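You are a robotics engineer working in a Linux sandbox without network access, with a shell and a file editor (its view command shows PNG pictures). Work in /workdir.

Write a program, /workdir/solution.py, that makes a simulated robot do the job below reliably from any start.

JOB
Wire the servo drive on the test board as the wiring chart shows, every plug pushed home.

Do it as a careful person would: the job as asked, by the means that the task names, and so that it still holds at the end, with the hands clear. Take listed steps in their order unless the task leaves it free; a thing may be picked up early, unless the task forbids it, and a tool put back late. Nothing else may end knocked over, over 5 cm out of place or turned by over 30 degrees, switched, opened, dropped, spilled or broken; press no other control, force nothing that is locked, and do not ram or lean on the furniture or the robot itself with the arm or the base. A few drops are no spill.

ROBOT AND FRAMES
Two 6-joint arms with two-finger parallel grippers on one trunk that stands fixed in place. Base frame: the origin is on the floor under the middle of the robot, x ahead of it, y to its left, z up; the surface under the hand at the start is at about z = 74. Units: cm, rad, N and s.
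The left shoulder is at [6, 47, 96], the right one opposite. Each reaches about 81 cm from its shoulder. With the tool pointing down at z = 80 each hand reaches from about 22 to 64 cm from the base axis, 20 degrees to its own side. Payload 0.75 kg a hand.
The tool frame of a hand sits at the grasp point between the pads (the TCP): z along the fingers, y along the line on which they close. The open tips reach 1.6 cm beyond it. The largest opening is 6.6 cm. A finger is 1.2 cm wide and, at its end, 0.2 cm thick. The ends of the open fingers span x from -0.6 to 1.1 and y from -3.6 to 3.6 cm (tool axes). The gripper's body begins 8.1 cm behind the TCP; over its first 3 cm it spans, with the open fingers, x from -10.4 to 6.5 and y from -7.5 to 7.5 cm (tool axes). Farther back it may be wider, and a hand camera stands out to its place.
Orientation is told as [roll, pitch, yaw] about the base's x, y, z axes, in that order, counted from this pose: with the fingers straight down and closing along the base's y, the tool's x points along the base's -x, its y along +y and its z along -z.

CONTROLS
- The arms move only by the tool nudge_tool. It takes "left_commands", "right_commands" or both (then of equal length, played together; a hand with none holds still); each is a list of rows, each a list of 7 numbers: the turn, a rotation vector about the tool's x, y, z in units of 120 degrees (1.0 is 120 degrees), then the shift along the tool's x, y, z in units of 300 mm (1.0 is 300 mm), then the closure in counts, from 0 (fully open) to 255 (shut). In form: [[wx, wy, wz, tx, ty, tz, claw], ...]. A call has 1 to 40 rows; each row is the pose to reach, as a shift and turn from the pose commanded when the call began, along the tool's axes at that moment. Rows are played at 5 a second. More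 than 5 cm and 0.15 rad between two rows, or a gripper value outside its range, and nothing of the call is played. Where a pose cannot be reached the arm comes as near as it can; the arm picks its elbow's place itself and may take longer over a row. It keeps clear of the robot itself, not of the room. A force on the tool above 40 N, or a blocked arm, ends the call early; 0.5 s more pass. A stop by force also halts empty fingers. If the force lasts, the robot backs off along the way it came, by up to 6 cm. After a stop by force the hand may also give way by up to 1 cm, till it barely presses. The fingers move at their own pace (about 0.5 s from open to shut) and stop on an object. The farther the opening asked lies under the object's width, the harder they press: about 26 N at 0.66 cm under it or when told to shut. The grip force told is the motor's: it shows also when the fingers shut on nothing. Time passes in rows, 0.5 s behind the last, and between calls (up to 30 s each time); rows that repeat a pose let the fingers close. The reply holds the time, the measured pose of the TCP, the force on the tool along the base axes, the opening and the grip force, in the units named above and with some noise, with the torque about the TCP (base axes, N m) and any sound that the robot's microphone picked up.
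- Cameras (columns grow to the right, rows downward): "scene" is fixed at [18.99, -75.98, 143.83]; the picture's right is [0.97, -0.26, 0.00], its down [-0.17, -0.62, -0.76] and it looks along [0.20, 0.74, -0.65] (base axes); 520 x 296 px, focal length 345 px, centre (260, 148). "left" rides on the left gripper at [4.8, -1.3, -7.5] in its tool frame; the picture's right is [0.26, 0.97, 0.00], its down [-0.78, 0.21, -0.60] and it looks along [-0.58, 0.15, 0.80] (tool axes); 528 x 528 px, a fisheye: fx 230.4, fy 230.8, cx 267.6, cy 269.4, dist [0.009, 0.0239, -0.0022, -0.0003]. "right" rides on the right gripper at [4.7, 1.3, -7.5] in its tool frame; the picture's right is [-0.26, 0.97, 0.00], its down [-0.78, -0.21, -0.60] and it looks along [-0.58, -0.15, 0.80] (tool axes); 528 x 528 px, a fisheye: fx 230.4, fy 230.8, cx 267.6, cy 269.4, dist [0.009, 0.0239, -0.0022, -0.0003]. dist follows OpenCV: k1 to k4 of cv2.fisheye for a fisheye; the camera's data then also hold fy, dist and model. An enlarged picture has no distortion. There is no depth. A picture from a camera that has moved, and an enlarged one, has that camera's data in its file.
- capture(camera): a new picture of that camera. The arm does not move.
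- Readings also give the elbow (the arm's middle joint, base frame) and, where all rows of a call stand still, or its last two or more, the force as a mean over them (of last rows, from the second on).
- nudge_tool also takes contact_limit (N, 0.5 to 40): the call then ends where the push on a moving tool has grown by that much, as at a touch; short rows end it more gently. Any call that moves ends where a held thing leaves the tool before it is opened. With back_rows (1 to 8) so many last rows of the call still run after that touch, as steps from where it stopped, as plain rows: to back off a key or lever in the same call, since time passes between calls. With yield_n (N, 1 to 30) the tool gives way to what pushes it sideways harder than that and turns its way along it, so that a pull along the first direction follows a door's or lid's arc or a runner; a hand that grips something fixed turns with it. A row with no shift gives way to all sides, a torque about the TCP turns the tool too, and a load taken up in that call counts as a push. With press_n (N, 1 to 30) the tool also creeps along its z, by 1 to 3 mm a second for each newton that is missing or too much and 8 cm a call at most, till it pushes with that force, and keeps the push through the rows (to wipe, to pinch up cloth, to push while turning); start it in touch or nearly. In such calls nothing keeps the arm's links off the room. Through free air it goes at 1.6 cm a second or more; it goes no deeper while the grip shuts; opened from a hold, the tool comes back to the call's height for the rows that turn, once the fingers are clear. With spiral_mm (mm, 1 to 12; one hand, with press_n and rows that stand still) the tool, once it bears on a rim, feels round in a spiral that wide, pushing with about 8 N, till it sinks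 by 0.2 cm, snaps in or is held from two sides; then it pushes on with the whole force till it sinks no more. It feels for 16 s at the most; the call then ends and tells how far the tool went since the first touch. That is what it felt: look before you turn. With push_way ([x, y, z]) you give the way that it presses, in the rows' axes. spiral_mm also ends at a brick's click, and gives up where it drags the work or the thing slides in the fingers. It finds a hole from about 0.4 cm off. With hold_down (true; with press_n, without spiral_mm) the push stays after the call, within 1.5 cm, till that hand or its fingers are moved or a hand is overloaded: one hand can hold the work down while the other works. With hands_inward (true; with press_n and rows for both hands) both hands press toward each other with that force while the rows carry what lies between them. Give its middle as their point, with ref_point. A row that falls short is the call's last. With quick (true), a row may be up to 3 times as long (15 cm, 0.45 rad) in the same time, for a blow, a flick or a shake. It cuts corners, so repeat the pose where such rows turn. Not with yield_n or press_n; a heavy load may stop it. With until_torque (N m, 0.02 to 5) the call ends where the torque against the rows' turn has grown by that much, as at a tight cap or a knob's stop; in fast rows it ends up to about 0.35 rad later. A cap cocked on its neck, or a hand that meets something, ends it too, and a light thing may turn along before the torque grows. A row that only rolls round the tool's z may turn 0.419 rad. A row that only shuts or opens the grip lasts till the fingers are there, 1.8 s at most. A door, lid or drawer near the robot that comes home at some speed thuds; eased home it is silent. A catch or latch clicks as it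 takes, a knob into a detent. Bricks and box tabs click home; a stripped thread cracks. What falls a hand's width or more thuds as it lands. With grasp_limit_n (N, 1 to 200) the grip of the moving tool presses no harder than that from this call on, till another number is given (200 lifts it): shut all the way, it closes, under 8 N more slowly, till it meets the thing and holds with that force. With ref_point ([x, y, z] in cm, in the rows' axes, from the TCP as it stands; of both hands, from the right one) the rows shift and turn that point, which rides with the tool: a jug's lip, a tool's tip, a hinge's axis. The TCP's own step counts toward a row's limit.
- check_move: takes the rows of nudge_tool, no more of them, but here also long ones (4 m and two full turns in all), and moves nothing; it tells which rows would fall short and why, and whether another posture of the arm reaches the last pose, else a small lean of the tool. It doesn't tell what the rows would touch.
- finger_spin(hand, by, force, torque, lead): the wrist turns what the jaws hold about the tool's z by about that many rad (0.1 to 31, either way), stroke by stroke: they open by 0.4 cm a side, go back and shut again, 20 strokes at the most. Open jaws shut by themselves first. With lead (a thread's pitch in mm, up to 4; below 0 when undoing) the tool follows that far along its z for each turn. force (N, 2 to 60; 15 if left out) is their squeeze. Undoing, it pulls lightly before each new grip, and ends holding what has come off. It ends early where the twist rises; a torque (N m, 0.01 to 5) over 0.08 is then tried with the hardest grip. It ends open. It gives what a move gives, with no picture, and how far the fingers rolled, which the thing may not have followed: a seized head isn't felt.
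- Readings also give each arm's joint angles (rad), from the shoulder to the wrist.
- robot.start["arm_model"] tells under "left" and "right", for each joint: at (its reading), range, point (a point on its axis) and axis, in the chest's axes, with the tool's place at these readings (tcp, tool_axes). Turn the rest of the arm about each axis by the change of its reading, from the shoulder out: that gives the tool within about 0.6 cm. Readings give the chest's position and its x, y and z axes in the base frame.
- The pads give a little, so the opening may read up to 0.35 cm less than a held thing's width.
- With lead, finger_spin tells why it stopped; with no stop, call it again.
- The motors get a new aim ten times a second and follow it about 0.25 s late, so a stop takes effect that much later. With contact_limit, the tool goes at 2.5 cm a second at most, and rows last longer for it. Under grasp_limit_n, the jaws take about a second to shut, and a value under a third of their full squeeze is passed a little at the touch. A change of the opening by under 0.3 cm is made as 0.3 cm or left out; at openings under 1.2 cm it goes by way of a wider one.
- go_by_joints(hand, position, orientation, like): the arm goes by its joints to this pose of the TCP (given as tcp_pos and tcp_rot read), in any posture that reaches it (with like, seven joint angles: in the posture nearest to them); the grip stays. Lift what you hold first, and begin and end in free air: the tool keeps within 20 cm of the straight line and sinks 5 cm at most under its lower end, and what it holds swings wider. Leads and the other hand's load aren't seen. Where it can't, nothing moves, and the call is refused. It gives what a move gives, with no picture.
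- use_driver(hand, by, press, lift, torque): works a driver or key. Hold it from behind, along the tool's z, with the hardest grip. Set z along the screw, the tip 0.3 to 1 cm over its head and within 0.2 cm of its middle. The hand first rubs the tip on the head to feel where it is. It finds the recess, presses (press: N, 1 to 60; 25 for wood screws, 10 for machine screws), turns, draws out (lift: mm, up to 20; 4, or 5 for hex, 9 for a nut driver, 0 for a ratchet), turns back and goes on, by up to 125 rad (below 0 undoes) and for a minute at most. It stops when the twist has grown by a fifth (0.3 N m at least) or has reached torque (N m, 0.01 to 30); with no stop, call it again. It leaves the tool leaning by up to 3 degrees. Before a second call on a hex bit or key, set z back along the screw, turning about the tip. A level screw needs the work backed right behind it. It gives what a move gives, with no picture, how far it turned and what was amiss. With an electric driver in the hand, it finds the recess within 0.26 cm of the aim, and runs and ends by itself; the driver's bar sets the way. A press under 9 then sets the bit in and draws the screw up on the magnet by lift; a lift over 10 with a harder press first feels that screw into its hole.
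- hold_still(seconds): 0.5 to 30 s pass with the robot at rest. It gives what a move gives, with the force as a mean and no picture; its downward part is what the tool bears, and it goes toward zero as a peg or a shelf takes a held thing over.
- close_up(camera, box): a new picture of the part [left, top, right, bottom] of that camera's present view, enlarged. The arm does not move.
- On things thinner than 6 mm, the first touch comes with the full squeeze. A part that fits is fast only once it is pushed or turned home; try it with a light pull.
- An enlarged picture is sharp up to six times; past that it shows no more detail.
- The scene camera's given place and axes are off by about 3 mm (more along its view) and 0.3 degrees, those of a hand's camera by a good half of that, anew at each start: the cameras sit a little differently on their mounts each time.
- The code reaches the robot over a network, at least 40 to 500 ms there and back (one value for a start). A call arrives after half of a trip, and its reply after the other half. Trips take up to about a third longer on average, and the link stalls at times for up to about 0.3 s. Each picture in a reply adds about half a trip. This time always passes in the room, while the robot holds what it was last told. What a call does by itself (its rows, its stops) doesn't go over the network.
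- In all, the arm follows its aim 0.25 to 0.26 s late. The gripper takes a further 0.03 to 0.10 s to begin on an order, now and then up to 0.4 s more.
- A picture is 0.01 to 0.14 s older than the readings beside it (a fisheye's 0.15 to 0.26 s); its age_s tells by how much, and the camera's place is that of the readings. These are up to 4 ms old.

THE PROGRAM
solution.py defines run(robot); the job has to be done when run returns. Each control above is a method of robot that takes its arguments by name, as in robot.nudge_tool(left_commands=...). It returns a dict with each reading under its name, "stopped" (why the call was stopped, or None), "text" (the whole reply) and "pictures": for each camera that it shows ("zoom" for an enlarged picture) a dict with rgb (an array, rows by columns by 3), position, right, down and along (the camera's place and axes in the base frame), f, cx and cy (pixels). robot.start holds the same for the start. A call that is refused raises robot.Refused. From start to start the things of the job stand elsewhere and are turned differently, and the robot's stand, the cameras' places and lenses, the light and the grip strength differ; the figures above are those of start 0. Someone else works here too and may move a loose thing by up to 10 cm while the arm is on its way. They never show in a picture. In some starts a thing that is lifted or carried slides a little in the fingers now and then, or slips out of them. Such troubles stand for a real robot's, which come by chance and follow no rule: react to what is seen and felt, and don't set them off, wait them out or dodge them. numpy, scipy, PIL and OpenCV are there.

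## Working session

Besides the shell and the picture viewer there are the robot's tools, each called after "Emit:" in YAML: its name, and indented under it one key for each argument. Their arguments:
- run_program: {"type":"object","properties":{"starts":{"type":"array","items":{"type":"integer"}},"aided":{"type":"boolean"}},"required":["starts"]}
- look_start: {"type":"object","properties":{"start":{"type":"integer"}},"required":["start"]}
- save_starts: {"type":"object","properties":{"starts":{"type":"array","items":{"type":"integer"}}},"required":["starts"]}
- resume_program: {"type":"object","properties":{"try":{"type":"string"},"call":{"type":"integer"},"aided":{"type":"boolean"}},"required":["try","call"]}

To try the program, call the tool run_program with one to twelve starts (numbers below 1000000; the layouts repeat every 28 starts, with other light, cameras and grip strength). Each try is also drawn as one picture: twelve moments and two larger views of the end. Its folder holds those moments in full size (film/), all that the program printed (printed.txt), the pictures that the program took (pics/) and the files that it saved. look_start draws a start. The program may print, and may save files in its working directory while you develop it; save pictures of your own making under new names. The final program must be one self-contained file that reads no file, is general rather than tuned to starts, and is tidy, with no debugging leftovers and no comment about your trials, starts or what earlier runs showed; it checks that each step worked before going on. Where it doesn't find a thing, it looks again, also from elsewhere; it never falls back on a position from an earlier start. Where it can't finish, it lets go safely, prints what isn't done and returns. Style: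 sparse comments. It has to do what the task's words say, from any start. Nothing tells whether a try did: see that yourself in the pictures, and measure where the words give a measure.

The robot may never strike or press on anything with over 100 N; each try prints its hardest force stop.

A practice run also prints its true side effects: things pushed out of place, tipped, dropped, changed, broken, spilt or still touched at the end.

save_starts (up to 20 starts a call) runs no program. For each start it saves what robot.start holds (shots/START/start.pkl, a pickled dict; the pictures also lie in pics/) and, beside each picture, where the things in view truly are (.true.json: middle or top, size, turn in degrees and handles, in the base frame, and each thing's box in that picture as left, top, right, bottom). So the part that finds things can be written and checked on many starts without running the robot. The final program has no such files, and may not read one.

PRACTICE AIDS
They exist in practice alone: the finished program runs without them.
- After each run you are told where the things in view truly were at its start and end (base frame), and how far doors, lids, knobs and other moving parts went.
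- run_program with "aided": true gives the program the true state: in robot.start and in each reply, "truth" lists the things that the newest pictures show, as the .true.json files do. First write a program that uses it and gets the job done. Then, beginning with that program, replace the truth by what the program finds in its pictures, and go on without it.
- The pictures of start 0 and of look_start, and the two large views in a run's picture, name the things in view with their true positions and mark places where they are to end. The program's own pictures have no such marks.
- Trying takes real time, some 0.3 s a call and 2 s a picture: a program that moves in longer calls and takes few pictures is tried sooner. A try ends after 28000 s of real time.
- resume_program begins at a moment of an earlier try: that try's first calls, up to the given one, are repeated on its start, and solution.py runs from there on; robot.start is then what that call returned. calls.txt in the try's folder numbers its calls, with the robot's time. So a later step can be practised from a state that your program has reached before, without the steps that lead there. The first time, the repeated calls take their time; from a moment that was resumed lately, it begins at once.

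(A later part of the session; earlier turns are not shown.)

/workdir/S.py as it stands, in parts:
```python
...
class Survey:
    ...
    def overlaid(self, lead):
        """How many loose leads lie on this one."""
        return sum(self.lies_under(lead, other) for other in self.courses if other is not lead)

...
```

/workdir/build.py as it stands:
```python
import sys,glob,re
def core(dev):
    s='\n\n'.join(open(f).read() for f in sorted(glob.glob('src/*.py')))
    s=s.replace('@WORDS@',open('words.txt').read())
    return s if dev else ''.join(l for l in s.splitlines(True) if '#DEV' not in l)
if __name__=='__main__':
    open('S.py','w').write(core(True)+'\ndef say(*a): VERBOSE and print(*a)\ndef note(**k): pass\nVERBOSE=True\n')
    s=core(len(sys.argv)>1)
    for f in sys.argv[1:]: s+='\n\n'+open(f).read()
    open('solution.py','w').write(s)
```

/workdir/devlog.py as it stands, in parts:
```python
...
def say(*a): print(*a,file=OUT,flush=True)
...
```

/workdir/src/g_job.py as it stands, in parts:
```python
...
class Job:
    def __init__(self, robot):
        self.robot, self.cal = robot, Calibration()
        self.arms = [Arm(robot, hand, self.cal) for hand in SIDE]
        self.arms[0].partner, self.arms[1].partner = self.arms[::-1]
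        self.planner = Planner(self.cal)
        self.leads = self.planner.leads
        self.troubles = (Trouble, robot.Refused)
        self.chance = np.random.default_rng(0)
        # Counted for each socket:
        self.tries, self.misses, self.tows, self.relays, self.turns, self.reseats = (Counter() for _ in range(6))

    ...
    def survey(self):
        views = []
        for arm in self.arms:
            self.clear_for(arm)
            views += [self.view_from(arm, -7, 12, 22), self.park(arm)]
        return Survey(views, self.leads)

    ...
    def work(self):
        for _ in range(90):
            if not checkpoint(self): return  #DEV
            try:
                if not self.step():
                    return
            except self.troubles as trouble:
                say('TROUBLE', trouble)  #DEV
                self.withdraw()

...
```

Emit:
run_program:
  starts: [0,1,2,3,4,5,6,7,8,9,10,16]
  aided: true

```text
start 0: the program crashed; ended at 88 s after 40 calls; force stops 0; side effects: sd power lead a is still touched; picture: runs/021_start0/film.png
truly, at the start (base frame, cm): black lead middle [46.7, -7.6, 74.3]; black plug middle [45.5, 11.6, 74.7], turned 3.0 degrees; black plug middle [47.8, -26.9, 74.7], turned -177.0 degrees; yellow lead middle [39.9, -17.6, 74.3]; yellow plug middle [39.5, 1.7, 74.7], turned 1.0 degrees; yellow plug middle [40.0, -36.9, 74.7], turned -179.0 degrees; blue lead middle [35.7, -4.4, 74.4]; blue plug middle [35.0, 14.7, 74.8], turned 7.0 degrees; blue plug middle [31.0, -22.8, 74.8], turned 156.0 degrees; green lead middle [33.9, -15.6, 74.4]; green plug middle [35.5, 3.9, 74.8], turned -5.0 degrees; green plug middle [32.0, -35.1, 74.8], turned 175.0 degrees; red lead middle [30.6, 0.2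, 74.3]; red plug middle [32.4, 26.3, 74.8], turned -4.0 degrees; red plug middle [28.5, -25.9, 74.8], turned 177.0 degrees; wiring chart middle [75.0, -1.7, 87.3], turned -89.0 degrees
truly, at the end (base frame, cm): black lead middle [46.6, -7.0, 76.9]; black plug middle [45.5, 11.6, 81.3], turned 3.0 degrees; black plug middle [47.7, -25.9, 74.7], turned -176.0 degrees; yellow lead middle [39.9, -17.6, 74.3]; yellow plug middle [39.5, 1.7, 74.7], turned 1.0 degrees; yellow plug middle [40.0, -36.9, 74.7], turned -179.0 degrees; blue lead middle [35.7, -4.4, 74.4]; blue plug middle [35.0, 14.7, 74.8], turned 7.0 degrees; blue plug middle [31.0, -22.8, 74.8], turned 156.0 degrees; green lead middle [33.9, -15.6, 74.4]; green plug middle [35.5, 3.9, 74.8], turned -5.0 degrees; green plug middle [32.0, -35.1, 74.8], turned 175.0 degrees; red lead middle [30.6, 0.2, 74.3]; red plug middle [28.5, -25.9, 74.8], turned 177.0 degrees; wiring chart middle [75.0, -1.7, 87.3], turned -89.0 degrees
Traceback (most recent call last):
  File "solution.py", line 1696, in run
    try: main(LOG)
         ~~~~^^^^^
  File "solution.py", line 1647, in run
    job.work()
    ~~~~~~~~^^
  File "solution.py", line 1628, in work
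    if not self.step():
           ~~~~~~~~~^^
  File "solution.py", line 1621, in step
    self.advance(leads)
    ~~~~~~~~~~~~^^^^^^^
  File "solution.py", line 1588, in advance
    self.handle(survey, arm, lead, P, grip, y, Q)
    ~~~~~~~~~~~^^^^^^^^^^^^^^^^^^^^^^^^^^^^^^^^^^
  File "solution.py", line 1602, in handle
    self.draw_out(arm, lead, held, survey)
    ~~~~~~~~~~~~~^^^^^^^^^^^^^^^^^^^^^^^^^
  File "solution.py", line 1390, in draw_out
    strands += [inner - 6] * (survey.overlaid(lead) > 0 and far < inner - 6)
               ~~~~~~~~~~~~^~~~~~~~~~~~~~~~~~~~~~~~~~~~~~~~~~~~~~~~~~~~~~~~~
TypeError: can't multiply sequence by non-int of type 'numpy.bool'

start 1: the program crashed; ended at 80 s after 40 calls; force stops 0; side effects: sd sensor lead a is still touched; picture: runs/021_start1/film.png
truly, at the start (base frame, cm): black lead middle [44.8, 6.4, 74.3]; black plug middle [42.8, 25.6, 74.7], turned 6.0 degrees; black plug middle [46.7, -12.8, 74.7], turned -174.0 degrees; yellow lead middle [36.1, -6.5, 74.3]; yellow plug middle [32.2, 12.4, 74.7], turned 12.0 degrees; yellow plug middle [40.0, -25.4, 74.7], turned -166.0 degrees; blue lead middle [39.4, 16.8, 74.4]; blue plug middle [39.0, 36.1, 74.8], turned -1.0 degrees; blue plug middle [40.2, -2.6, 74.8], turned -174.0 degrees; green lead middle [40.9, 2.9, 74.5]; green plug middle [36.2, 21.7, 74.8], turned 5.0 degrees; green plug middle [50.0, -14.2, 74.9], turned -146.0 degrees; red lead middle [28.4, 11.2, 74.3]; red plug middle [28.9, 37.4, 74.8], turned -1.0 degrees; red plug middle [27.6, -14.9, 74.8], turned 179.0 degrees
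truly, at the end (base frame, cm): black lead middle [44.8, 6.4, 74.3]; black plug middle [42.8, 25.6, 74.7], turned 6.0 degrees; black plug middle [46.7, -12.8, 74.7], turned -174.0 degrees; yellow lead middle [36.5, -8.3, 76.9]; yellow plug middle [32.6, 9.9, 81.3], turned 12.0 degrees; yellow plug middle [40.4, -26.9, 74.7], turned -167.0 degrees; blue lead middle [39.4, 16.8, 74.4]; blue plug middle [39.0, 36.1, 74.8], turned -1.0 degrees; blue plug middle [40.2, -2.6, 74.8], turned -174.0 degrees; green lead middle [40.9, 2.9, 74.5]; green plug middle [36.2, 21.7, 74.8], turned 5.0 degrees; green plug middle [50.0, -14.2, 74.9], turned -146.0 degrees; red lead middle [28.4, 11.2, 74.3]; red plug middle [28.9, 37.4, 74.8], turned -1.0 degrees; red plug middle [27.6, -14.9, 74.8], turned 179.0 degrees; wiring chart middle [74.5, 4.7, 87.3], turned -92.0 degrees
Traceback (most recent call last):
  File "solution.py", line 1696, in run
    try: main(LOG)
         ~~~~^^^^^
  File "solution.py", line 1647, in run
    job.work()
    ~~~~~~~~^^
  File "solution.py", line 1628, in work
    if not self.step():
           ~~~~~~~~~^^
  File "solution.py", line 1621, in step
    self.advance(leads)
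    ~~~~~~~~~~~~^^^^^^^
  File "solution.py", line 1588, in advance
    self.handle(survey, arm, lead, P, grip, y, Q)
    ~~~~~~~~~~~^^^^^^^^^^^^^^^^^^^^^^^^^^^^^^^^^^
  File "solution.py", line 1602, in handle
    self.draw_out(arm, lead, held, survey)
    ~~~~~~~~~~~~~^^^^^^^^^^^^^^^^^^^^^^^^^
  File "solution.py", line 1390, in draw_out
    strands += [inner - 6] * (survey.overlaid(lead) > 0 and far < inner - 6)
               ~~~~~~~~~~~~^~~~~~~~~~~~~~~~~~~~~~~~~~~~~~~~~~~~~~~~~~~~~~~~~
TypeError: can't multiply sequence by non-int of type 'numpy.bool'

start 2: the program crashed; ended at 86 s after 40 calls; force stops 0; side effects: sd sensor lead a is still touched; picture: runs/021_start2/film.png
truly, at the start (base frame, cm): black lead middle [34.9, -0.9, 74.3]; black plug middle [36.9, 18.3, 74.7], turned -6.0 degrees; black plug middle [32.7, -20.1, 74.7], turned 174.0 degrees; yellow lead middle [34.9, -10.1, 74.4]; yellow plug middle [35.0, 9.2, 74.7], turned -2.0 degrees; yellow plug middle [34.8, -29.4, 74.7], turned 180.0 degrees; blue lead middle [33.1, 12.3, 74.4]; blue plug middle [33.1, 31.6, 74.8], turned 0.0 degrees; blue plug middle [32.9, -7.1, 74.8], turned 180.0 degrees; green lead middle [28.2, -9.6, 74.4]; green plug middle [30.7, 9.8, 74.8], turned -8.0 degrees; green plug middle [25.4, -29.0, 74.8], turned 172.0 degrees; red lead middle [26.0, 4.0, 74.3]; red plug middle [27.1, 30.1, 74.8], turned -3.0 degrees; red plug middle [24.5, -22.1, 74.8], turned 177.0 degrees; wiring chart middle [69.4, -3.9, 87.3], turned -89.0 degrees
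truly, at the end (base frame, cm): black lead middle [35.0, -0.9, 74.3]; black plug middle [37.0, 18.2, 74.7], turned -2.0 degrees; black plug middle [32.7, -20.1, 74.7], turned 174.0 degrees; yellow lead middle [34.7, -12.1, 77.0]; yellow plug middle [34.9, 6.5, 81.4], turned -3.0 degrees; yellow plug middle [34.8, -31.1, 74.7], turned -180.0 degrees; blue lead middle [33.1, 12.3, 74.4]; blue plug middle [33.1, 31.6, 74.8], turned 0.0 degrees; blue plug middle [32.9, -7.1, 74.8], turned 180.0 degrees; green lead middle [28.2, -9.6, 74.4]; green plug middle [30.7, 9.8, 74.8], turned -8.0 degrees; green plug middle [25.4, -29.0, 74.8], turned 172.0 degrees; red lead middle [26.0, 4.0, 74.3]; red plug middle [27.1, 30.1, 74.8], turned -3.0 degrees; red plug middle [24.5, -22.1, 74.8], turned 177.0 degrees; wiring chart middle [69.4, -3.9, 87.3], turned -89.0 degrees
Traceback (most recent call last):
  File "solution.py", line 1696, in run
    try: main(LOG)
         ~~~~^^^^^
  File "solution.py", line 1647, in run
    job.work()
    ~~~~~~~~^^
  File "solution.py", line 1628, in work
    if not self.step():
           ~~~~~~~~~^^
  File "solution.py", line 1621, in step
    self.advance(leads)
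    ~~~~~~~~~~~~^^^^^^^
  File "solution.py", line 1588, in advance
    self.handle(survey, arm, lead, P, grip, y, Q)
    ~~~~~~~~~~~^^^^^^^^^^^^^^^^^^^^^^^^^^^^^^^^^^
  File "solution.py", line 1602, in handle
    self.draw_out(arm, lead, held, survey)
    ~~~~~~~~~~~~~^^^^^^^^^^^^^^^^^^^^^^^^^
  File "solution.py", line 1390, in draw_out
    strands += [inner - 6] * (survey.overlaid(lead) > 0 and far < inner - 6)
               ~~~~~~~~~~~~^~~~~~~~~~~~~~~~~~~~~~~~~~~~~~~~~~~~~~~~~~~~~~~~~
TypeError: can't multiply sequence by non-int of type 'numpy.bool'

start 3: the program crashed; ended at 79 s after 40 calls; force stops 0; side effects: sd power lead a is still touched; picture: runs/021_start3/film.png
truly, at the start (base frame, cm): black lead middle [40.3, 9.7, 74.3]; black plug middle [38.7, 28.9, 74.7], turned 4.0 degrees; black plug middle [41.7, -9.6, 74.7], turned -175.0 degrees; yellow lead middle [32.9, -6.3, 74.3]; yellow plug middle [29.7, 12.8, 74.7], turned 9.0 degrees; yellow plug middle [36.0, -25.3, 74.7], turned -171.0 degrees; blue lead middle [39.9, -6.3, 74.4]; blue plug middle [37.7, 12.9, 74.8], turned 6.0 degrees; blue plug middle [41.8, -25.6, 74.8], turned -174.0 degrees; green lead middle [31.0, -13.6, 74.4]; green plug middle [28.7, 5.8, 74.8], turned 6.0 degrees; green plug middle [33.1, -33.1, 74.8], turned -174.0 degrees; red lead middle [26.8, 2.2, 74.3]; red plug middle [28.6, 28.2, 74.8], turned -4.0 degrees; red plug middle [24.8, -23.9, 74.8], turned 176.0 degrees; wiring chart middle [68.7, -4.0, 87.3], turned -88.0 degrees
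truly, at the end (base frame, cm): black lead middle [40.6, 7.9, 76.7]; black plug middle [38.9, 26.4, 81.0], turned 5.0 degrees; black plug middle [42.2, -11.1, 74.7], turned -174.0 degrees; yellow lead middle [32.9, -6.3, 74.3]; yellow plug middle [29.7, 12.8, 74.7], turned 9.0 degrees; yellow plug middle [36.0, -25.3, 74.7], turned -171.0 degrees; blue lead middle [39.9, -6.3, 74.4]; blue plug middle [37.7, 12.9, 74.8], turned 6.0 degrees; blue plug middle [41.8, -25.6, 74.8], turned -174.0 degrees; green lead middle [31.0, -13.6, 74.4]; green plug middle [28.7, 5.8, 74.8], turned 6.0 degrees; green plug middle [33.1, -33.1, 74.8], turned -174.0 degrees; red lead middle [26.8, 2.2, 74.3]; red plug middle [28.6, 28.2, 74.8], turned -4.0 degrees; red plug middle [24.8, -23.9, 74.8], turned 176.0 degrees; wiring chart middle [68.7, -4.0, 87.3], turned -88.0 degrees
Traceback (most recent call last):
  File "solution.py", line 1696, in run
    try: main(LOG)
         ~~~~^^^^^
  File "solution.py", line 1647, in run
    job.work()
    ~~~~~~~~^^
  File "solution.py", line 1628, in work
    if not self.step():
           ~~~~~~~~~^^
  File "solution.py", line 1621, in step
    self.advance(leads)
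    ~~~~~~~~~~~~^^^^^^^
  File "solution.py", line 1588, in advance
    self.handle(survey, arm, lead, P, grip, y, Q)
    ~~~~~~~~~~~^^^^^^^^^^^^^^^^^^^^^^^^^^^^^^^^^^
  File "solution.py", line 1602, in handle
    self.draw_out(arm, lead, held, survey)
    ~~~~~~~~~~~~~^^^^^^^^^^^^^^^^^^^^^^^^^
  File "solution.py", line 1390, in draw_out
    strands += [inner - 6] * (survey.overlaid(lead) > 0 and far < inner - 6)
               ~~~~~~~~~~~~^~~~~~~~~~~~~~~~~~~~~~~~~~~~~~~~~~~~~~~~~~~~~~~~~
TypeError: can't multiply sequence by non-int of type 'numpy.bool'

start 4: the program crashed; ended at 86 s after 40 calls; force stops 0; side effects: sd sensor lead a is still touched; picture: runs/021_start4/film.png
truly, at the start (base frame, cm): black lead middle [44.3, 8.4, 74.4]; black plug middle [43.4, 27.7, 74.7], turned 4.0 degrees; black plug middle [43.0, -10.8, 74.8], turned 170.0 degrees; yellow lead middle [45.1, -10.2, 74.3]; yellow plug middle [41.3, 8.7, 74.7], turned 16.0 degrees; yellow plug middle [47.4, -29.4, 74.7], turned -173.0 degrees; blue lead middle [43.2, 16.0, 74.5]; blue plug middle [38.8, 34.8, 74.8], turned 10.0 degrees; blue plug middle [47.3, -2.9, 74.8], turned -174.0 degrees; green lead middle [35.1, -0.4, 74.4]; green plug middle [34.6, 19.1, 74.8], turned -1.0 degrees; green plug middle [36.6, -20.0, 74.8], turned -176.0 degrees; red lead middle [32.2, 12.3, 74.3]; red plug middle [32.3, 38.5, 74.8], turned 0.0 degrees; red plug middle [31.8, -13.8, 74.8], turned 179.0 degrees
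truly, at the end (base frame, cm): black lead middle [44.4, 8.5, 74.7]; black plug middle [43.4, 27.7, 74.7], turned 4.0 degrees; black plug middle [43.0, -10.5, 75.0], turned 168.0 degrees; yellow lead middle [44.7, -9.5, 76.0]; yellow plug middle [41.1, 8.3, 81.1], turned 15.0 degrees; yellow plug middle [47.3, -28.3, 74.7], turned -173.0 degrees; blue lead middle [43.2, 16.0, 74.5]; blue plug middle [38.8, 34.8, 74.8], turned 10.0 degrees; blue plug middle [47.3, -2.9, 74.8], turned -174.0 degrees; green lead middle [35.1, -0.4, 74.4]; green plug middle [34.6, 19.1, 74.8], turned -1.0 degrees; green plug middle [36.6, -20.0, 74.8], turned -176.0 degrees; red lead middle [32.2, 12.3, 74.3]; red plug middle [32.3, 38.5, 74.8], turned 0.0 degrees; red plug middle [31.8, -13.8, 74.8], turned 179.0 degrees; wiring chart middle [74.4, 5.8, 87.3], turned -91.0 degrees
Traceback (most recent call last):
  File "solution.py", line 1696, in run
    try: main(LOG)
         ~~~~^^^^^
  File "solution.py", line 1647, in run
    job.work()
    ~~~~~~~~^^
  File "solution.py", line 1628, in work
    if not self.step():
           ~~~~~~~~~^^
  File "solution.py", line 1621, in step
    self.advance(leads)
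    ~~~~~~~~~~~~^^^^^^^
  File "solution.py", line 1588, in advance
    self.handle(survey, arm, lead, P, grip, y, Q)
    ~~~~~~~~~~~^^^^^^^^^^^^^^^^^^^^^^^^^^^^^^^^^^
  File "solution.py", line 1602, in handle
    self.draw_out(arm, lead, held, survey)
    ~~~~~~~~~~~~~^^^^^^^^^^^^^^^^^^^^^^^^^
  File "solution.py", line 1390, in draw_out
    strands += [inner - 6] * (survey.overlaid(lead) > 0 and far < inner - 6)
               ~~~~~~~~~~~~^~~~~~~~~~~~~~~~~~~~~~~~~~~~~~~~~~~~~~~~~~~~~~~~~
TypeError: can't multiply sequence by non-int of type 'numpy.bool'

start 5: the program crashed; ended at 118 s after 60 calls; force stops 0; side effects: sd power lead a is still touched; picture: runs/021_start5/film.png
truly, at the start (base frame, cm): black lead middle [47.4, 7.5, 74.3]; black plug middle [48.7, 26.8, 74.7], turned -4.0 degrees; black plug middle [45.5, -11.7, 74.7], turned 174.0 degrees; yellow lead middle [48.0, -5.9, 74.3]; yellow plug middle [50.7, 13.2, 74.7], turned -14.0 degrees; yellow plug middle [46.9, -25.2, 74.7], turned 178.0 degrees; blue lead middle [37.9, 14.1, 74.4]; blue plug middle [37.7, 33.4, 74.8], turned 0.0 degrees; blue plug middle [40.7, -4.9, 74.8], turned -163.0 degrees; green lead middle [29.4, -5.3, 74.4]; green plug middle [27.9, 14.2, 74.8], turned 4.0 degrees; green plug middle [30.7, -24.8, 74.8], turned -176.0 degrees; red lead middle [35.3, 5.2, 74.3]; red plug middle [33.1, 31.3, 74.8], turned 5.0 degrees; red plug middle [37.3, -20.9, 74.8], turned -175.0 degrees
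truly, at the end (base frame, cm): black lead middle [47.2, 5.9, 76.9]; black plug middle [48.5, 24.4, 81.3], turned -4.0 degrees; black plug middle [45.3, -13.0, 74.7], turned 174.0 degrees; yellow lead middle [48.0, -5.9, 74.3]; yellow plug middle [50.7, 13.2, 74.7], turned -14.0 degrees; yellow plug middle [46.9, -25.2, 74.7], turned 178.0 degrees; blue lead middle [37.9, 14.1, 74.4]; blue plug middle [37.7, 33.4, 74.8], turned 0.0 degrees; blue plug middle [40.7, -4.9, 74.8], turned -163.0 degrees; green lead middle [29.4, -5.3, 74.4]; green plug middle [27.9, 14.2, 74.8], turned 4.0 degrees; green plug middle [30.7, -24.8, 74.8], turned -176.0 degrees; red lead middle [35.3, 5.2, 74.3]; red plug middle [33.1, 31.3, 74.8], turned 5.0 degrees; red plug middle [37.3, -20.9, 74.8], turned -175.0 degrees; wiring chart middle [74.4, 1.0, 87.3], turned -88.0 degrees
Traceback (most recent call last):
  File "solution.py", line 1696, in run
    try: main(LOG)
         ~~~~^^^^^
  File "solution.py", line 1647, in run
    job.work()
    ~~~~~~~~^^
  File "solution.py", line 1628, in work
    if not self.step():
           ~~~~~~~~~^^
  File "solution.py", line 1621, in step
    self.advance(leads)
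    ~~~~~~~~~~~~^^^^^^^
  File "solution.py", line 1588, in advance
    self.handle(survey, arm, lead, P, grip, y, Q)
    ~~~~~~~~~~~^^^^^^^^^^^^^^^^^^^^^^^^^^^^^^^^^^
  File "solution.py", line 1602, in handle
    self.draw_out(arm, lead, held, survey)
    ~~~~~~~~~~~~~^^^^^^^^^^^^^^^^^^^^^^^^^
  File "solution.py", line 1390, in draw_out
    strands += [inner - 6] * (survey.overlaid(lead) > 0 and far < inner - 6)
               ~~~~~~~~~~~~^~~~~~~~~~~~~~~~~~~~~~~~~~~~~~~~~~~~~~~~~~~~~~~~~
TypeError: can't multiply sequence by non-int of type 'numpy.bool'

start 6: the program crashed; ended at 90 s after 40 calls; force stops 0; side effects: sd power lead a is still touched; picture: runs/021_start6/film.png
truly, at the start (base frame, cm): black lead middle [42.4, 5.3, 74.4]; black plug middle [43.9, 24.6, 74.7], turned -5.0 degrees; black plug middle [39.6, -13.7, 74.8], turned 165.0 degrees; yellow lead middle [38.0, -18.2, 74.3]; yellow plug middle [38.4, 1.1, 74.7], turned -1.0 degrees; yellow plug middle [37.4, -37.4, 74.7], turned 179.0 degrees; blue lead middle [40.7, -1.3, 74.3]; blue plug middle [38.0, 17.8, 74.8], turned 7.0 degrees; blue plug middle [43.0, -20.5, 74.8], turned -178.0 degrees; green lead middle [30.6, -21.2, 74.4]; green plug middle [29.5, -1.6, 74.8], turned 3.0 degrees; green plug middle [31.3, -40.8, 74.8], turned -177.0 degrees; red lead middle [31.0, -1.3, 74.3]; red plug middle [28.2, 24.7, 74.8], turned 6.0 degrees; red plug middle [33.5, -27.3, 74.8], turned -174.0 degrees; wiring chart middle [68.7, -7.0, 87.3], turned -89.0 degrees
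truly, at the end (base frame, cm): black lead middle [42.4, 3.4, 77.0]; black plug middle [43.5, 22.1, 81.2], turned -5.0 degrees; black plug middle [39.8, -15.4, 74.7], turned 166.0 degrees; yellow lead middle [37.9, -18.2, 74.3]; yellow plug middle [38.4, 1.1, 74.7], turned -1.0 degrees; yellow plug middle [37.4, -37.4, 74.7], turned 179.0 degrees; blue lead middle [40.7, -1.3, 74.3]; blue plug middle [38.0, 17.8, 74.8], turned 7.0 degrees; blue plug middle [43.0, -20.5, 74.8], turned -178.0 degrees; green lead middle [30.6, -21.2, 74.4]; green plug middle [29.5, -1.6, 74.8], turned 3.0 degrees; green plug middle [31.3, -40.8, 74.8], turned -177.0 degrees; red lead middle [31.0, -1.3, 74.3]; red plug middle [28.2, 24.7, 74.8], turned 6.0 degrees; red plug middle [33.5, -27.3, 74.8], turned -174.0 degrees; wiring chart middle [68.7, -7.0, 87.3], turned -89.0 degrees
Traceback (most recent call last):
  File "solution.py", line 1696, in run
    try: main(LOG)
         ~~~~^^^^^
  File "solution.py", line 1647, in run
    job.work()
    ~~~~~~~~^^
  File "solution.py", line 1628, in work
    if not self.step():
           ~~~~~~~~~^^
  File "solution.py", line 1621, in step
    self.advance(leads)
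    ~~~~~~~~~~~~^^^^^^^
  File "solution.py", line 1588, in advance
    self.handle(survey, arm, lead, P, grip, y, Q)
    ~~~~~~~~~~~^^^^^^^^^^^^^^^^^^^^^^^^^^^^^^^^^^
  File "solution.py", line 1602, in handle
    self.draw_out(arm, lead, held, survey)
    ~~~~~~~~~~~~~^^^^^^^^^^^^^^^^^^^^^^^^^
  File "solution.py", line 1390, in draw_out
    strands += [inner - 6] * (survey.overlaid(lead) > 0 and far < inner - 6)
               ~~~~~~~~~~~~^~~~~~~~~~~~~~~~~~~~~~~~~~~~~~~~~~~~~~~~~~~~~~~~~
TypeError: can't multiply sequence by non-int of type 'numpy.bool'

start 7: the program crashed; ended at 89 s after 40 calls; force stops 0; side effects: sd power lead a is still touched; picture: runs/021_start7/film.png
truly, at the start (base frame, cm): black lead middle [37.2, 3.2, 74.5]; black plug middle [39.0, 22.3, 74.7], turned 1.0 degrees; black plug middle [33.9, -15.7, 74.7], turned 173.0 degrees; yellow lead middle [35.7, 2.2, 74.4]; yellow plug middle [30.1, 20.7, 74.7], turned 11.0 degrees; yellow plug middle [41.1, -16.2, 74.7], turned -166.0 degrees; blue lead middle [34.3, 11.5, 74.4]; blue plug middle [35.0, 30.8, 74.8], turned -2.0 degrees; blue plug middle [33.5, -7.8, 74.8], turned -177.0 degrees; green lead middle [30.0, -14.0, 74.4]; green plug middle [30.4, 5.5, 74.8], turned -2.0 degrees; green plug middle [29.4, -33.6, 74.8], turned 178.0 degrees; red lead middle [25.8, 11.0, 74.3]; red plug middle [25.9, 37.1, 74.8], turned -1.0 degrees; red plug middle [25.3, -15.2, 74.8], turned 179.0 degrees
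truly, at the end (base frame, cm): black lead middle [37.4, 1.3, 76.9]; black plug middle [39.3, 19.8, 81.2], turned 2.0 degrees; black plug middle [33.6, -17.3, 74.7], turned 168.0 degrees; yellow lead middle [35.7, 2.2, 74.4]; yellow plug middle [30.1, 20.7, 74.7], turned 11.0 degrees; yellow plug middle [41.1, -16.2, 74.7], turned -166.0 degrees; blue lead middle [34.3, 11.5, 74.4]; blue plug middle [35.0, 30.8, 74.8], turned -2.0 degrees; blue plug middle [33.5, -7.8, 74.8], turned -177.0 degrees; green lead middle [30.0, -14.0, 74.4]; green plug middle [30.4, 5.5, 74.8], turned -2.0 degrees; green plug middle [29.4, -33.6, 74.8], turned 178.0 degrees; red lead middle [25.8, 11.0, 74.3]; red plug middle [25.9, 37.1, 74.8], turned -1.0 degrees; red plug middle [25.3, -15.2, 74.8], turned 179.0 degrees; wiring chart middle [69.2, 6.2, 87.3], turned -88.0 degrees
Traceback (most recent call last):
  File "solution.py", line 1696, in run
    try: main(LOG)
         ~~~~^^^^^
  File "solution.py", line 1647, in run
    job.work()
    ~~~~~~~~^^
  File "solution.py", line 1628, in work
    if not self.step():
           ~~~~~~~~~^^
  File "solution.py", line 1621, in step
    self.advance(leads)
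    ~~~~~~~~~~~~^^^^^^^
  File "solution.py", line 1588, in advance
    self.handle(survey, arm, lead, P, grip, y, Q)
    ~~~~~~~~~~~^^^^^^^^^^^^^^^^^^^^^^^^^^^^^^^^^^
  File "solution.py", line 1602, in handle
    self.draw_out(arm, lead, held, survey)
    ~~~~~~~~~~~~~^^^^^^^^^^^^^^^^^^^^^^^^^
  File "solution.py", line 1390, in draw_out
    strands += [inner - 6] * (survey.overlaid(lead) > 0 and far < inner - 6)
               ~~~~~~~~~~~~^~~~~~~~~~~~~~~~~~~~~~~~~~~~~~~~~~~~~~~~~~~~~~~~~
TypeError: can't multiply sequence by non-int of type 'numpy.bool'

start 8: the program crashed; ended at 94 s after 40 calls; force stops 0; side effects: sd power lead a is still touched; picture: runs/021_start8/film.png
truly, at the start (base frame, cm): black lead middle [40.7, 7.0, 74.3]; black plug middle [41.8, 26.3, 74.7], turned -3.0 degrees; black plug middle [39.5, -12.3, 74.7], turned 177.0 degrees; yellow lead middle [32.9, 2.0, 74.3]; yellow plug middle [30.5, 21.2, 74.7], turned 7.0 degrees; yellow plug middle [35.3, -17.1, 74.7], turned -172.0 degrees; blue lead middle [36.3, 13.2, 74.4]; blue plug middle [37.2, 32.6, 74.8], turned -3.0 degrees; blue plug middle [35.3, -6.1, 74.8], turned 179.0 degrees; green lead middle [31.3, -7.5, 74.4]; green plug middle [30.1, 12.0, 74.8], turned 3.0 degrees; green plug middle [32.3, -27.1, 74.8], turned -177.0 degrees; red lead middle [26.4, 9.7, 74.3]; red plug middle [27.0, 35.9, 74.8], turned -2.0 degrees; red plug middle [25.6, -16.4, 74.8], turned 179.0 degrees
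truly, at the end (base frame, cm): black lead middle [40.8, 5.0, 76.9]; black plug middle [41.7, 23.6, 81.3], turned -2.0 degrees; black plug middle [39.4, -13.9, 74.7], turned 176.0 degrees; yellow lead middle [32.9, 2.0, 74.3]; yellow plug middle [30.5, 21.2, 74.7], turned 7.0 degrees; yellow plug middle [35.3, -17.1, 74.7], turned -172.0 degrees; blue lead middle [36.3, 13.2, 74.4]; blue plug middle [37.2, 32.6, 74.8], turned -3.0 degrees; blue plug middle [35.3, -6.1, 74.8], turned 179.0 degrees; green lead middle [31.3, -7.5, 74.4]; green plug middle [30.1, 12.0, 74.8], turned 3.0 degrees; green plug middle [32.3, -27.1, 74.8], turned -177.0 degrees; red lead middle [26.4, 9.7, 74.3]; red plug middle [27.0, 35.9, 74.8], turned -2.0 degrees; red plug middle [25.6, -16.4, 74.8], turned 179.0 degrees; wiring chart middle [69.6, 1.0, 87.3], turned -89.0 degrees
Traceback (most recent call last):
  File "solution.py", line 1696, in run
    try: main(LOG)
         ~~~~^^^^^
  File "solution.py", line 1647, in run
    job.work()
    ~~~~~~~~^^
  File "solution.py", line 1628, in work
    if not self.step():
           ~~~~~~~~~^^
  File "solution.py", line 1621, in step
    self.advance(leads)
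    ~~~~~~~~~~~~^^^^^^^
  File "solution.py", line 1588, in advance
    self.handle(survey, arm, lead, P, grip, y, Q)
    ~~~~~~~~~~~^^^^^^^^^^^^^^^^^^^^^^^^^^^^^^^^^^
  File "solution.py", line 1602, in handle
    self.draw_out(arm, lead, held, survey)
    ~~~~~~~~~~~~~^^^^^^^^^^^^^^^^^^^^^^^^^
  File "solution.py", line 1390, in draw_out
    strands += [inner - 6] * (survey.overlaid(lead) > 0 and far < inner - 6)
               ~~~~~~~~~~~~^~~~~~~~~~~~~~~~~~~~~~~~~~~~~~~~~~~~~~~~~~~~~~~~~
TypeError: can't multiply sequence by non-int of type 'numpy.bool'

start 9: the program crashed; ended at 82 s after 40 calls; force stops 0; side effects: sd power lead a is still touched; picture: runs/021_start9/film.png
truly, at the start (base frame, cm): black lead middle [41.2, 0.7, 74.3]; black plug middle [40.0, 20.0, 74.7], turned 2.0 degrees; black plug middle [43.8, -18.3, 74.7], turned -167.0 degrees; yellow lead middle [41.4, -21.0, 74.3]; yellow plug middle [43.8, -1.8, 74.7], turned -7.0 degrees; yellow plug middle [38.9, -40.1, 74.7], turned 173.0 degrees; blue lead middle [33.1, 3.1, 74.4]; blue plug middle [33.0, 22.5, 74.8], turned 0.0 degrees; blue plug middle [32.9, -16.2, 74.8], turned 180.0 degrees; green lead middle [28.2, -14.7, 74.4]; green plug middle [30.4, 4.8, 74.8], turned -7.0 degrees; green plug middle [25.6, -34.1, 74.8], turned 173.0 degrees; red lead middle [26.1, 0.8, 74.3]; red plug middle [29.0, 26.8, 74.8], turned -7.0 degrees; red plug middle [22.9, -25.2, 74.8], turned 173.0 degrees; wiring chart middle [69.6, -13.2, 87.3], turned -88.0 degrees
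truly, at the end (base frame, cm): black lead middle [41.2, -1.4, 77.0]; black plug middle [40.1, 17.2, 81.2], turned 3.0 degrees; black plug middle [43.7, -20.2, 74.7], turned -165.0 degrees; yellow lead middle [41.4, -21.0, 74.3]; yellow plug middle [43.8, -1.8, 74.7], turned -7.0 degrees; yellow plug middle [38.9, -40.1, 74.7], turned 173.0 degrees; blue lead middle [33.1, 3.1, 74.4]; blue plug middle [33.0, 22.5, 74.8], turned 0.0 degrees; blue plug middle [32.9, -16.2, 74.8], turned 180.0 degrees; green lead middle [28.2, -14.7, 74.4]; green plug middle [30.4, 4.8, 74.8], turned -7.0 degrees; green plug middle [25.6, -34.1, 74.8], turned 173.0 degrees; red lead middle [26.1, 0.8, 74.3]; red plug middle [29.0, 26.8, 74.8], turned -7.0 degrees; red plug middle [22.9, -25.2, 74.8], turned 173.0 degrees; wiring chart middle [69.6, -13.2, 87.3], turned -88.0 degrees
Traceback (most recent call last):
  File "solution.py", line 1696, in run
    try: main(LOG)
         ~~~~^^^^^
  File "solution.py", line 1647, in run
    job.work()
    ~~~~~~~~^^
  File "solution.py", line 1628, in work
    if not self.step():
           ~~~~~~~~~^^
  File "solution.py", line 1621, in step
    self.advance(leads)
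    ~~~~~~~~~~~~^^^^^^^
  File "solution.py", line 1588, in advance
    self.handle(survey, arm, lead, P, grip, y, Q)
    ~~~~~~~~~~~^^^^^^^^^^^^^^^^^^^^^^^^^^^^^^^^^^
  File "solution.py", line 1602, in handle
    self.draw_out(arm, lead, held, survey)
    ~~~~~~~~~~~~~^^^^^^^^^^^^^^^^^^^^^^^^^
  File "solution.py", line 1390, in draw_out
    strands += [inner - 6] * (survey.overlaid(lead) > 0 and far < inner - 6)
               ~~~~~~~~~~~~^~~~~~~~~~~~~~~~~~~~~~~~~~~~~~~~~~~~~~~~~~~~~~~~~
TypeError: can't multiply sequence by non-int of type 'numpy.bool'

start 10: the program crashed; ended at 90 s after 40 calls; force stops 0; side effects: sd power lead a is still touched; picture: runs/021_start10/film.png
truly, at the start (base frame, cm): black lead middle [42.8, 3.2, 74.3]; black plug middle [41.9, 22.5, 74.7], turned 3.0 degrees; black plug middle [43.6, -16.0, 74.7], turned -177.0 degrees; yellow lead middle [38.5, -16.0, 74.3]; yellow plug middle [36.1, 3.2, 74.7], turned 7.0 degrees; yellow plug middle [40.8, -35.1, 74.7], turned -173.0 degrees; blue lead middle [32.5, 6.6, 74.4]; blue plug middle [33.2, 25.9, 74.8], turned -2.0 degrees; blue plug middle [31.6, -12.8, 74.8], turned 179.0 degrees; green lead middle [28.3, -19.2, 74.4]; green plug middle [24.9, -0.2, 74.8], turned 21.0 degrees; green plug middle [27.6, -38.8, 74.8], turned 176.0 degrees; red lead middle [31.4, 1.1, 74.3]; red plug middle [29.2, 27.2, 74.8], turned 4.0 degrees; red plug middle [33.2, -25.0, 74.8], turned -175.0 degrees
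truly, at the end (base frame, cm): black lead middle [42.9, 1.5, 76.9]; black plug middle [42.0, 20.1, 81.2], turned 3.0 degrees; black plug middle [43.7, -17.4, 74.7], turned -177.0 degrees; yellow lead middle [38.5, -16.0, 74.3]; yellow plug middle [36.1, 3.2, 74.7], turned 7.0 degrees; yellow plug middle [40.8, -35.1, 74.7], turned -173.0 degrees; blue lead middle [32.5, 6.6, 74.4]; blue plug middle [33.2, 25.9, 74.8], turned -2.0 degrees; blue plug middle [31.6, -12.8, 74.8], turned 179.0 degrees; green lead middle [28.3, -19.2, 74.4]; green plug middle [24.9, -0.2, 74.8], turned 21.0 degrees; green plug middle [27.6, -38.8, 74.8], turned 176.0 degrees; red lead middle [31.4, 1.1, 74.3]; red plug middle [29.2, 27.2, 74.8], turned 4.0 degrees; red plug middle [33.2, -25.0, 74.8], turned -175.0 degrees; wiring chart middle [69.9, -2.2, 87.3], turned -90.0 degrees
Traceback (most recent call last):
  File "solution.py", line 1696, in run
    try: main(LOG)
         ~~~~^^^^^
  File "solution.py", line 1647, in run
    job.work()
    ~~~~~~~~^^
  File "solution.py", line 1628, in work
    if not self.step():
           ~~~~~~~~~^^
  File "solution.py", line 1621, in step
    self.advance(leads)
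    ~~~~~~~~~~~~^^^^^^^
  File "solution.py", line 1588, in advance
    self.handle(survey, arm, lead, P, grip, y, Q)
    ~~~~~~~~~~~^^^^^^^^^^^^^^^^^^^^^^^^^^^^^^^^^^
  File "solution.py", line 1602, in handle
    self.draw_out(arm, lead, held, survey)
    ~~~~~~~~~~~~~^^^^^^^^^^^^^^^^^^^^^^^^^
  File "solution.py", line 1390, in draw_out
    strands += [inner - 6] * (survey.overlaid(lead) > 0 and far < inner - 6)
               ~~~~~~~~~~~~^~~~~~~~~~~~~~~~~~~~~~~~~~~~~~~~~~~~~~~~~~~~~~~~~
TypeError: can't multiply sequence by non-int of type 'numpy.bool'

start 16: the program crashed; ended at 80 s after 40 calls; force stops 0; side effects: sd power lead a is still touched; picture: runs/021_start16/film.png
truly, at the start (base frame, cm): black lead middle [40.9, 9.8, 74.3]; black plug middle [40.0, 29.1, 74.7], turned 2.0 degrees; black plug middle [41.7, -9.5, 74.7], turned -178.0 degrees; yellow lead middle [38.6, -8.1, 74.3]; yellow plug middle [39.1, 11.2, 74.7], turned -2.0 degrees; yellow plug middle [38.0, -27.4, 74.7], turned 178.0 degrees; blue lead middle [35.5, 8.7, 74.4]; blue plug middle [35.5, 28.1, 74.8], turned 0.0 degrees; blue plug middle [35.3, -10.6, 74.8], turned 180.0 degrees; green lead middle [28.2, -10.8, 74.4]; green plug middle [27.6, 8.8, 74.8], turned 1.0 degrees; green plug middle [28.5, -30.4, 74.8], turned -179.0 degrees; red lead middle [24.3, 5.7, 74.3]; red plug middle [24.7, 31.8, 74.8], turned -1.0 degrees; red plug middle [23.7, -20.5, 74.8], turned 179.0 degrees; wiring chart middle [68.9, -5.4, 87.3], turned -90.0 degrees
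truly, at the end (base frame, cm): black lead middle [41.0, 7.8, 76.9]; black plug middle [40.1, 26.5, 81.2], turned 3.0 degrees; black plug middle [41.8, -11.1, 74.7], turned -178.0 degrees; yellow lead middle [38.6, -8.1, 74.3]; yellow plug middle [39.1, 11.2, 74.7], turned -2.0 degrees; yellow plug middle [38.0, -27.4, 74.7], turned 178.0 degrees; blue lead middle [35.5, 8.7, 74.4]; blue plug middle [35.5, 28.1, 74.8], turned 0.0 degrees; blue plug middle [35.3, -10.6, 74.8], turned 180.0 degrees; green lead middle [28.2, -10.8, 74.4]; green plug middle [27.6, 8.8, 74.8], turned 1.0 degrees; green plug middle [28.5, -30.4, 74.8], turned -179.0 degrees; red lead middle [24.3, 5.7, 74.3]; red plug middle [24.7, 31.8, 74.8], turned -1.0 degrees; red plug middle [23.7, -20.5, 74.8], turned 179.0 degrees; wiring chart middle [68.9, -5.4, 87.3], turned -90.0 degrees
Traceback (most recent call last):
  File "solution.py", line 1696, in run
    try: main(LOG)
         ~~~~^^^^^
  File "solution.py", line 1647, in run
    job.work()
    ~~~~~~~~^^
  File "solution.py", line 1628, in work
    if not self.step():
           ~~~~~~~~~^^
  File "solution.py", line 1621, in step
    self.advance(leads)
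    ~~~~~~~~~~~~^^^^^^^
  File "solution.py", line 1588, in advance
    self.handle(survey, arm, lead, P, grip, y, Q)
    ~~~~~~~~~~~^^^^^^^^^^^^^^^^^^^^^^^^^^^^^^^^^^
  File "solution.py", line 1602, in handle
    self.draw_out(arm, lead, held, survey)
    ~~~~~~~~~~~~~^^^^^^^^^^^^^^^^^^^^^^^^^
  File "solution.py", line 1390, in draw_out
    strands += [inner - 6] * (survey.overlaid(lead) > 0 and far < inner - 6)
               ~~~~~~~~~~~~^~~~~~~~~~~~~~~~~~~~~~~~~~~~~~~~~~~~~~~~~~~~~~~~~
TypeError: can't multiply sequence by non-int of type 'numpy.bool'
```

```bash
cd /workdir && python3 - <<'E'
import re
p='src/g_job.py';s=open(p).read()
s=s.replace("""        strands += [inner - 6] * (survey.overlaid(lead) > 0 and far < inner - 6)
""","""        if survey.overlaid(lead) and far < inner - 6:
            strands.append(inner - 6)
""")
s=s.replace("""        self.troubles = (Trouble, robot.Refused)
""","""        self.troubles = (Trouble, robot.Refused)
        self.troubles = Exception  #DEV
""")
s=s.replace("""                say('TROUBLE', trouble)  #DEV
""","""                say('TROUBLE', trouble, '' if isinstance(trouble, Trouble) else '\\n' + traceback.format_exc())  #DEV
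""")
open(p,'w').write(s)
E
python3 build.py devlog.py; rm -rf runs/021_*
```

```text
(no output)
```

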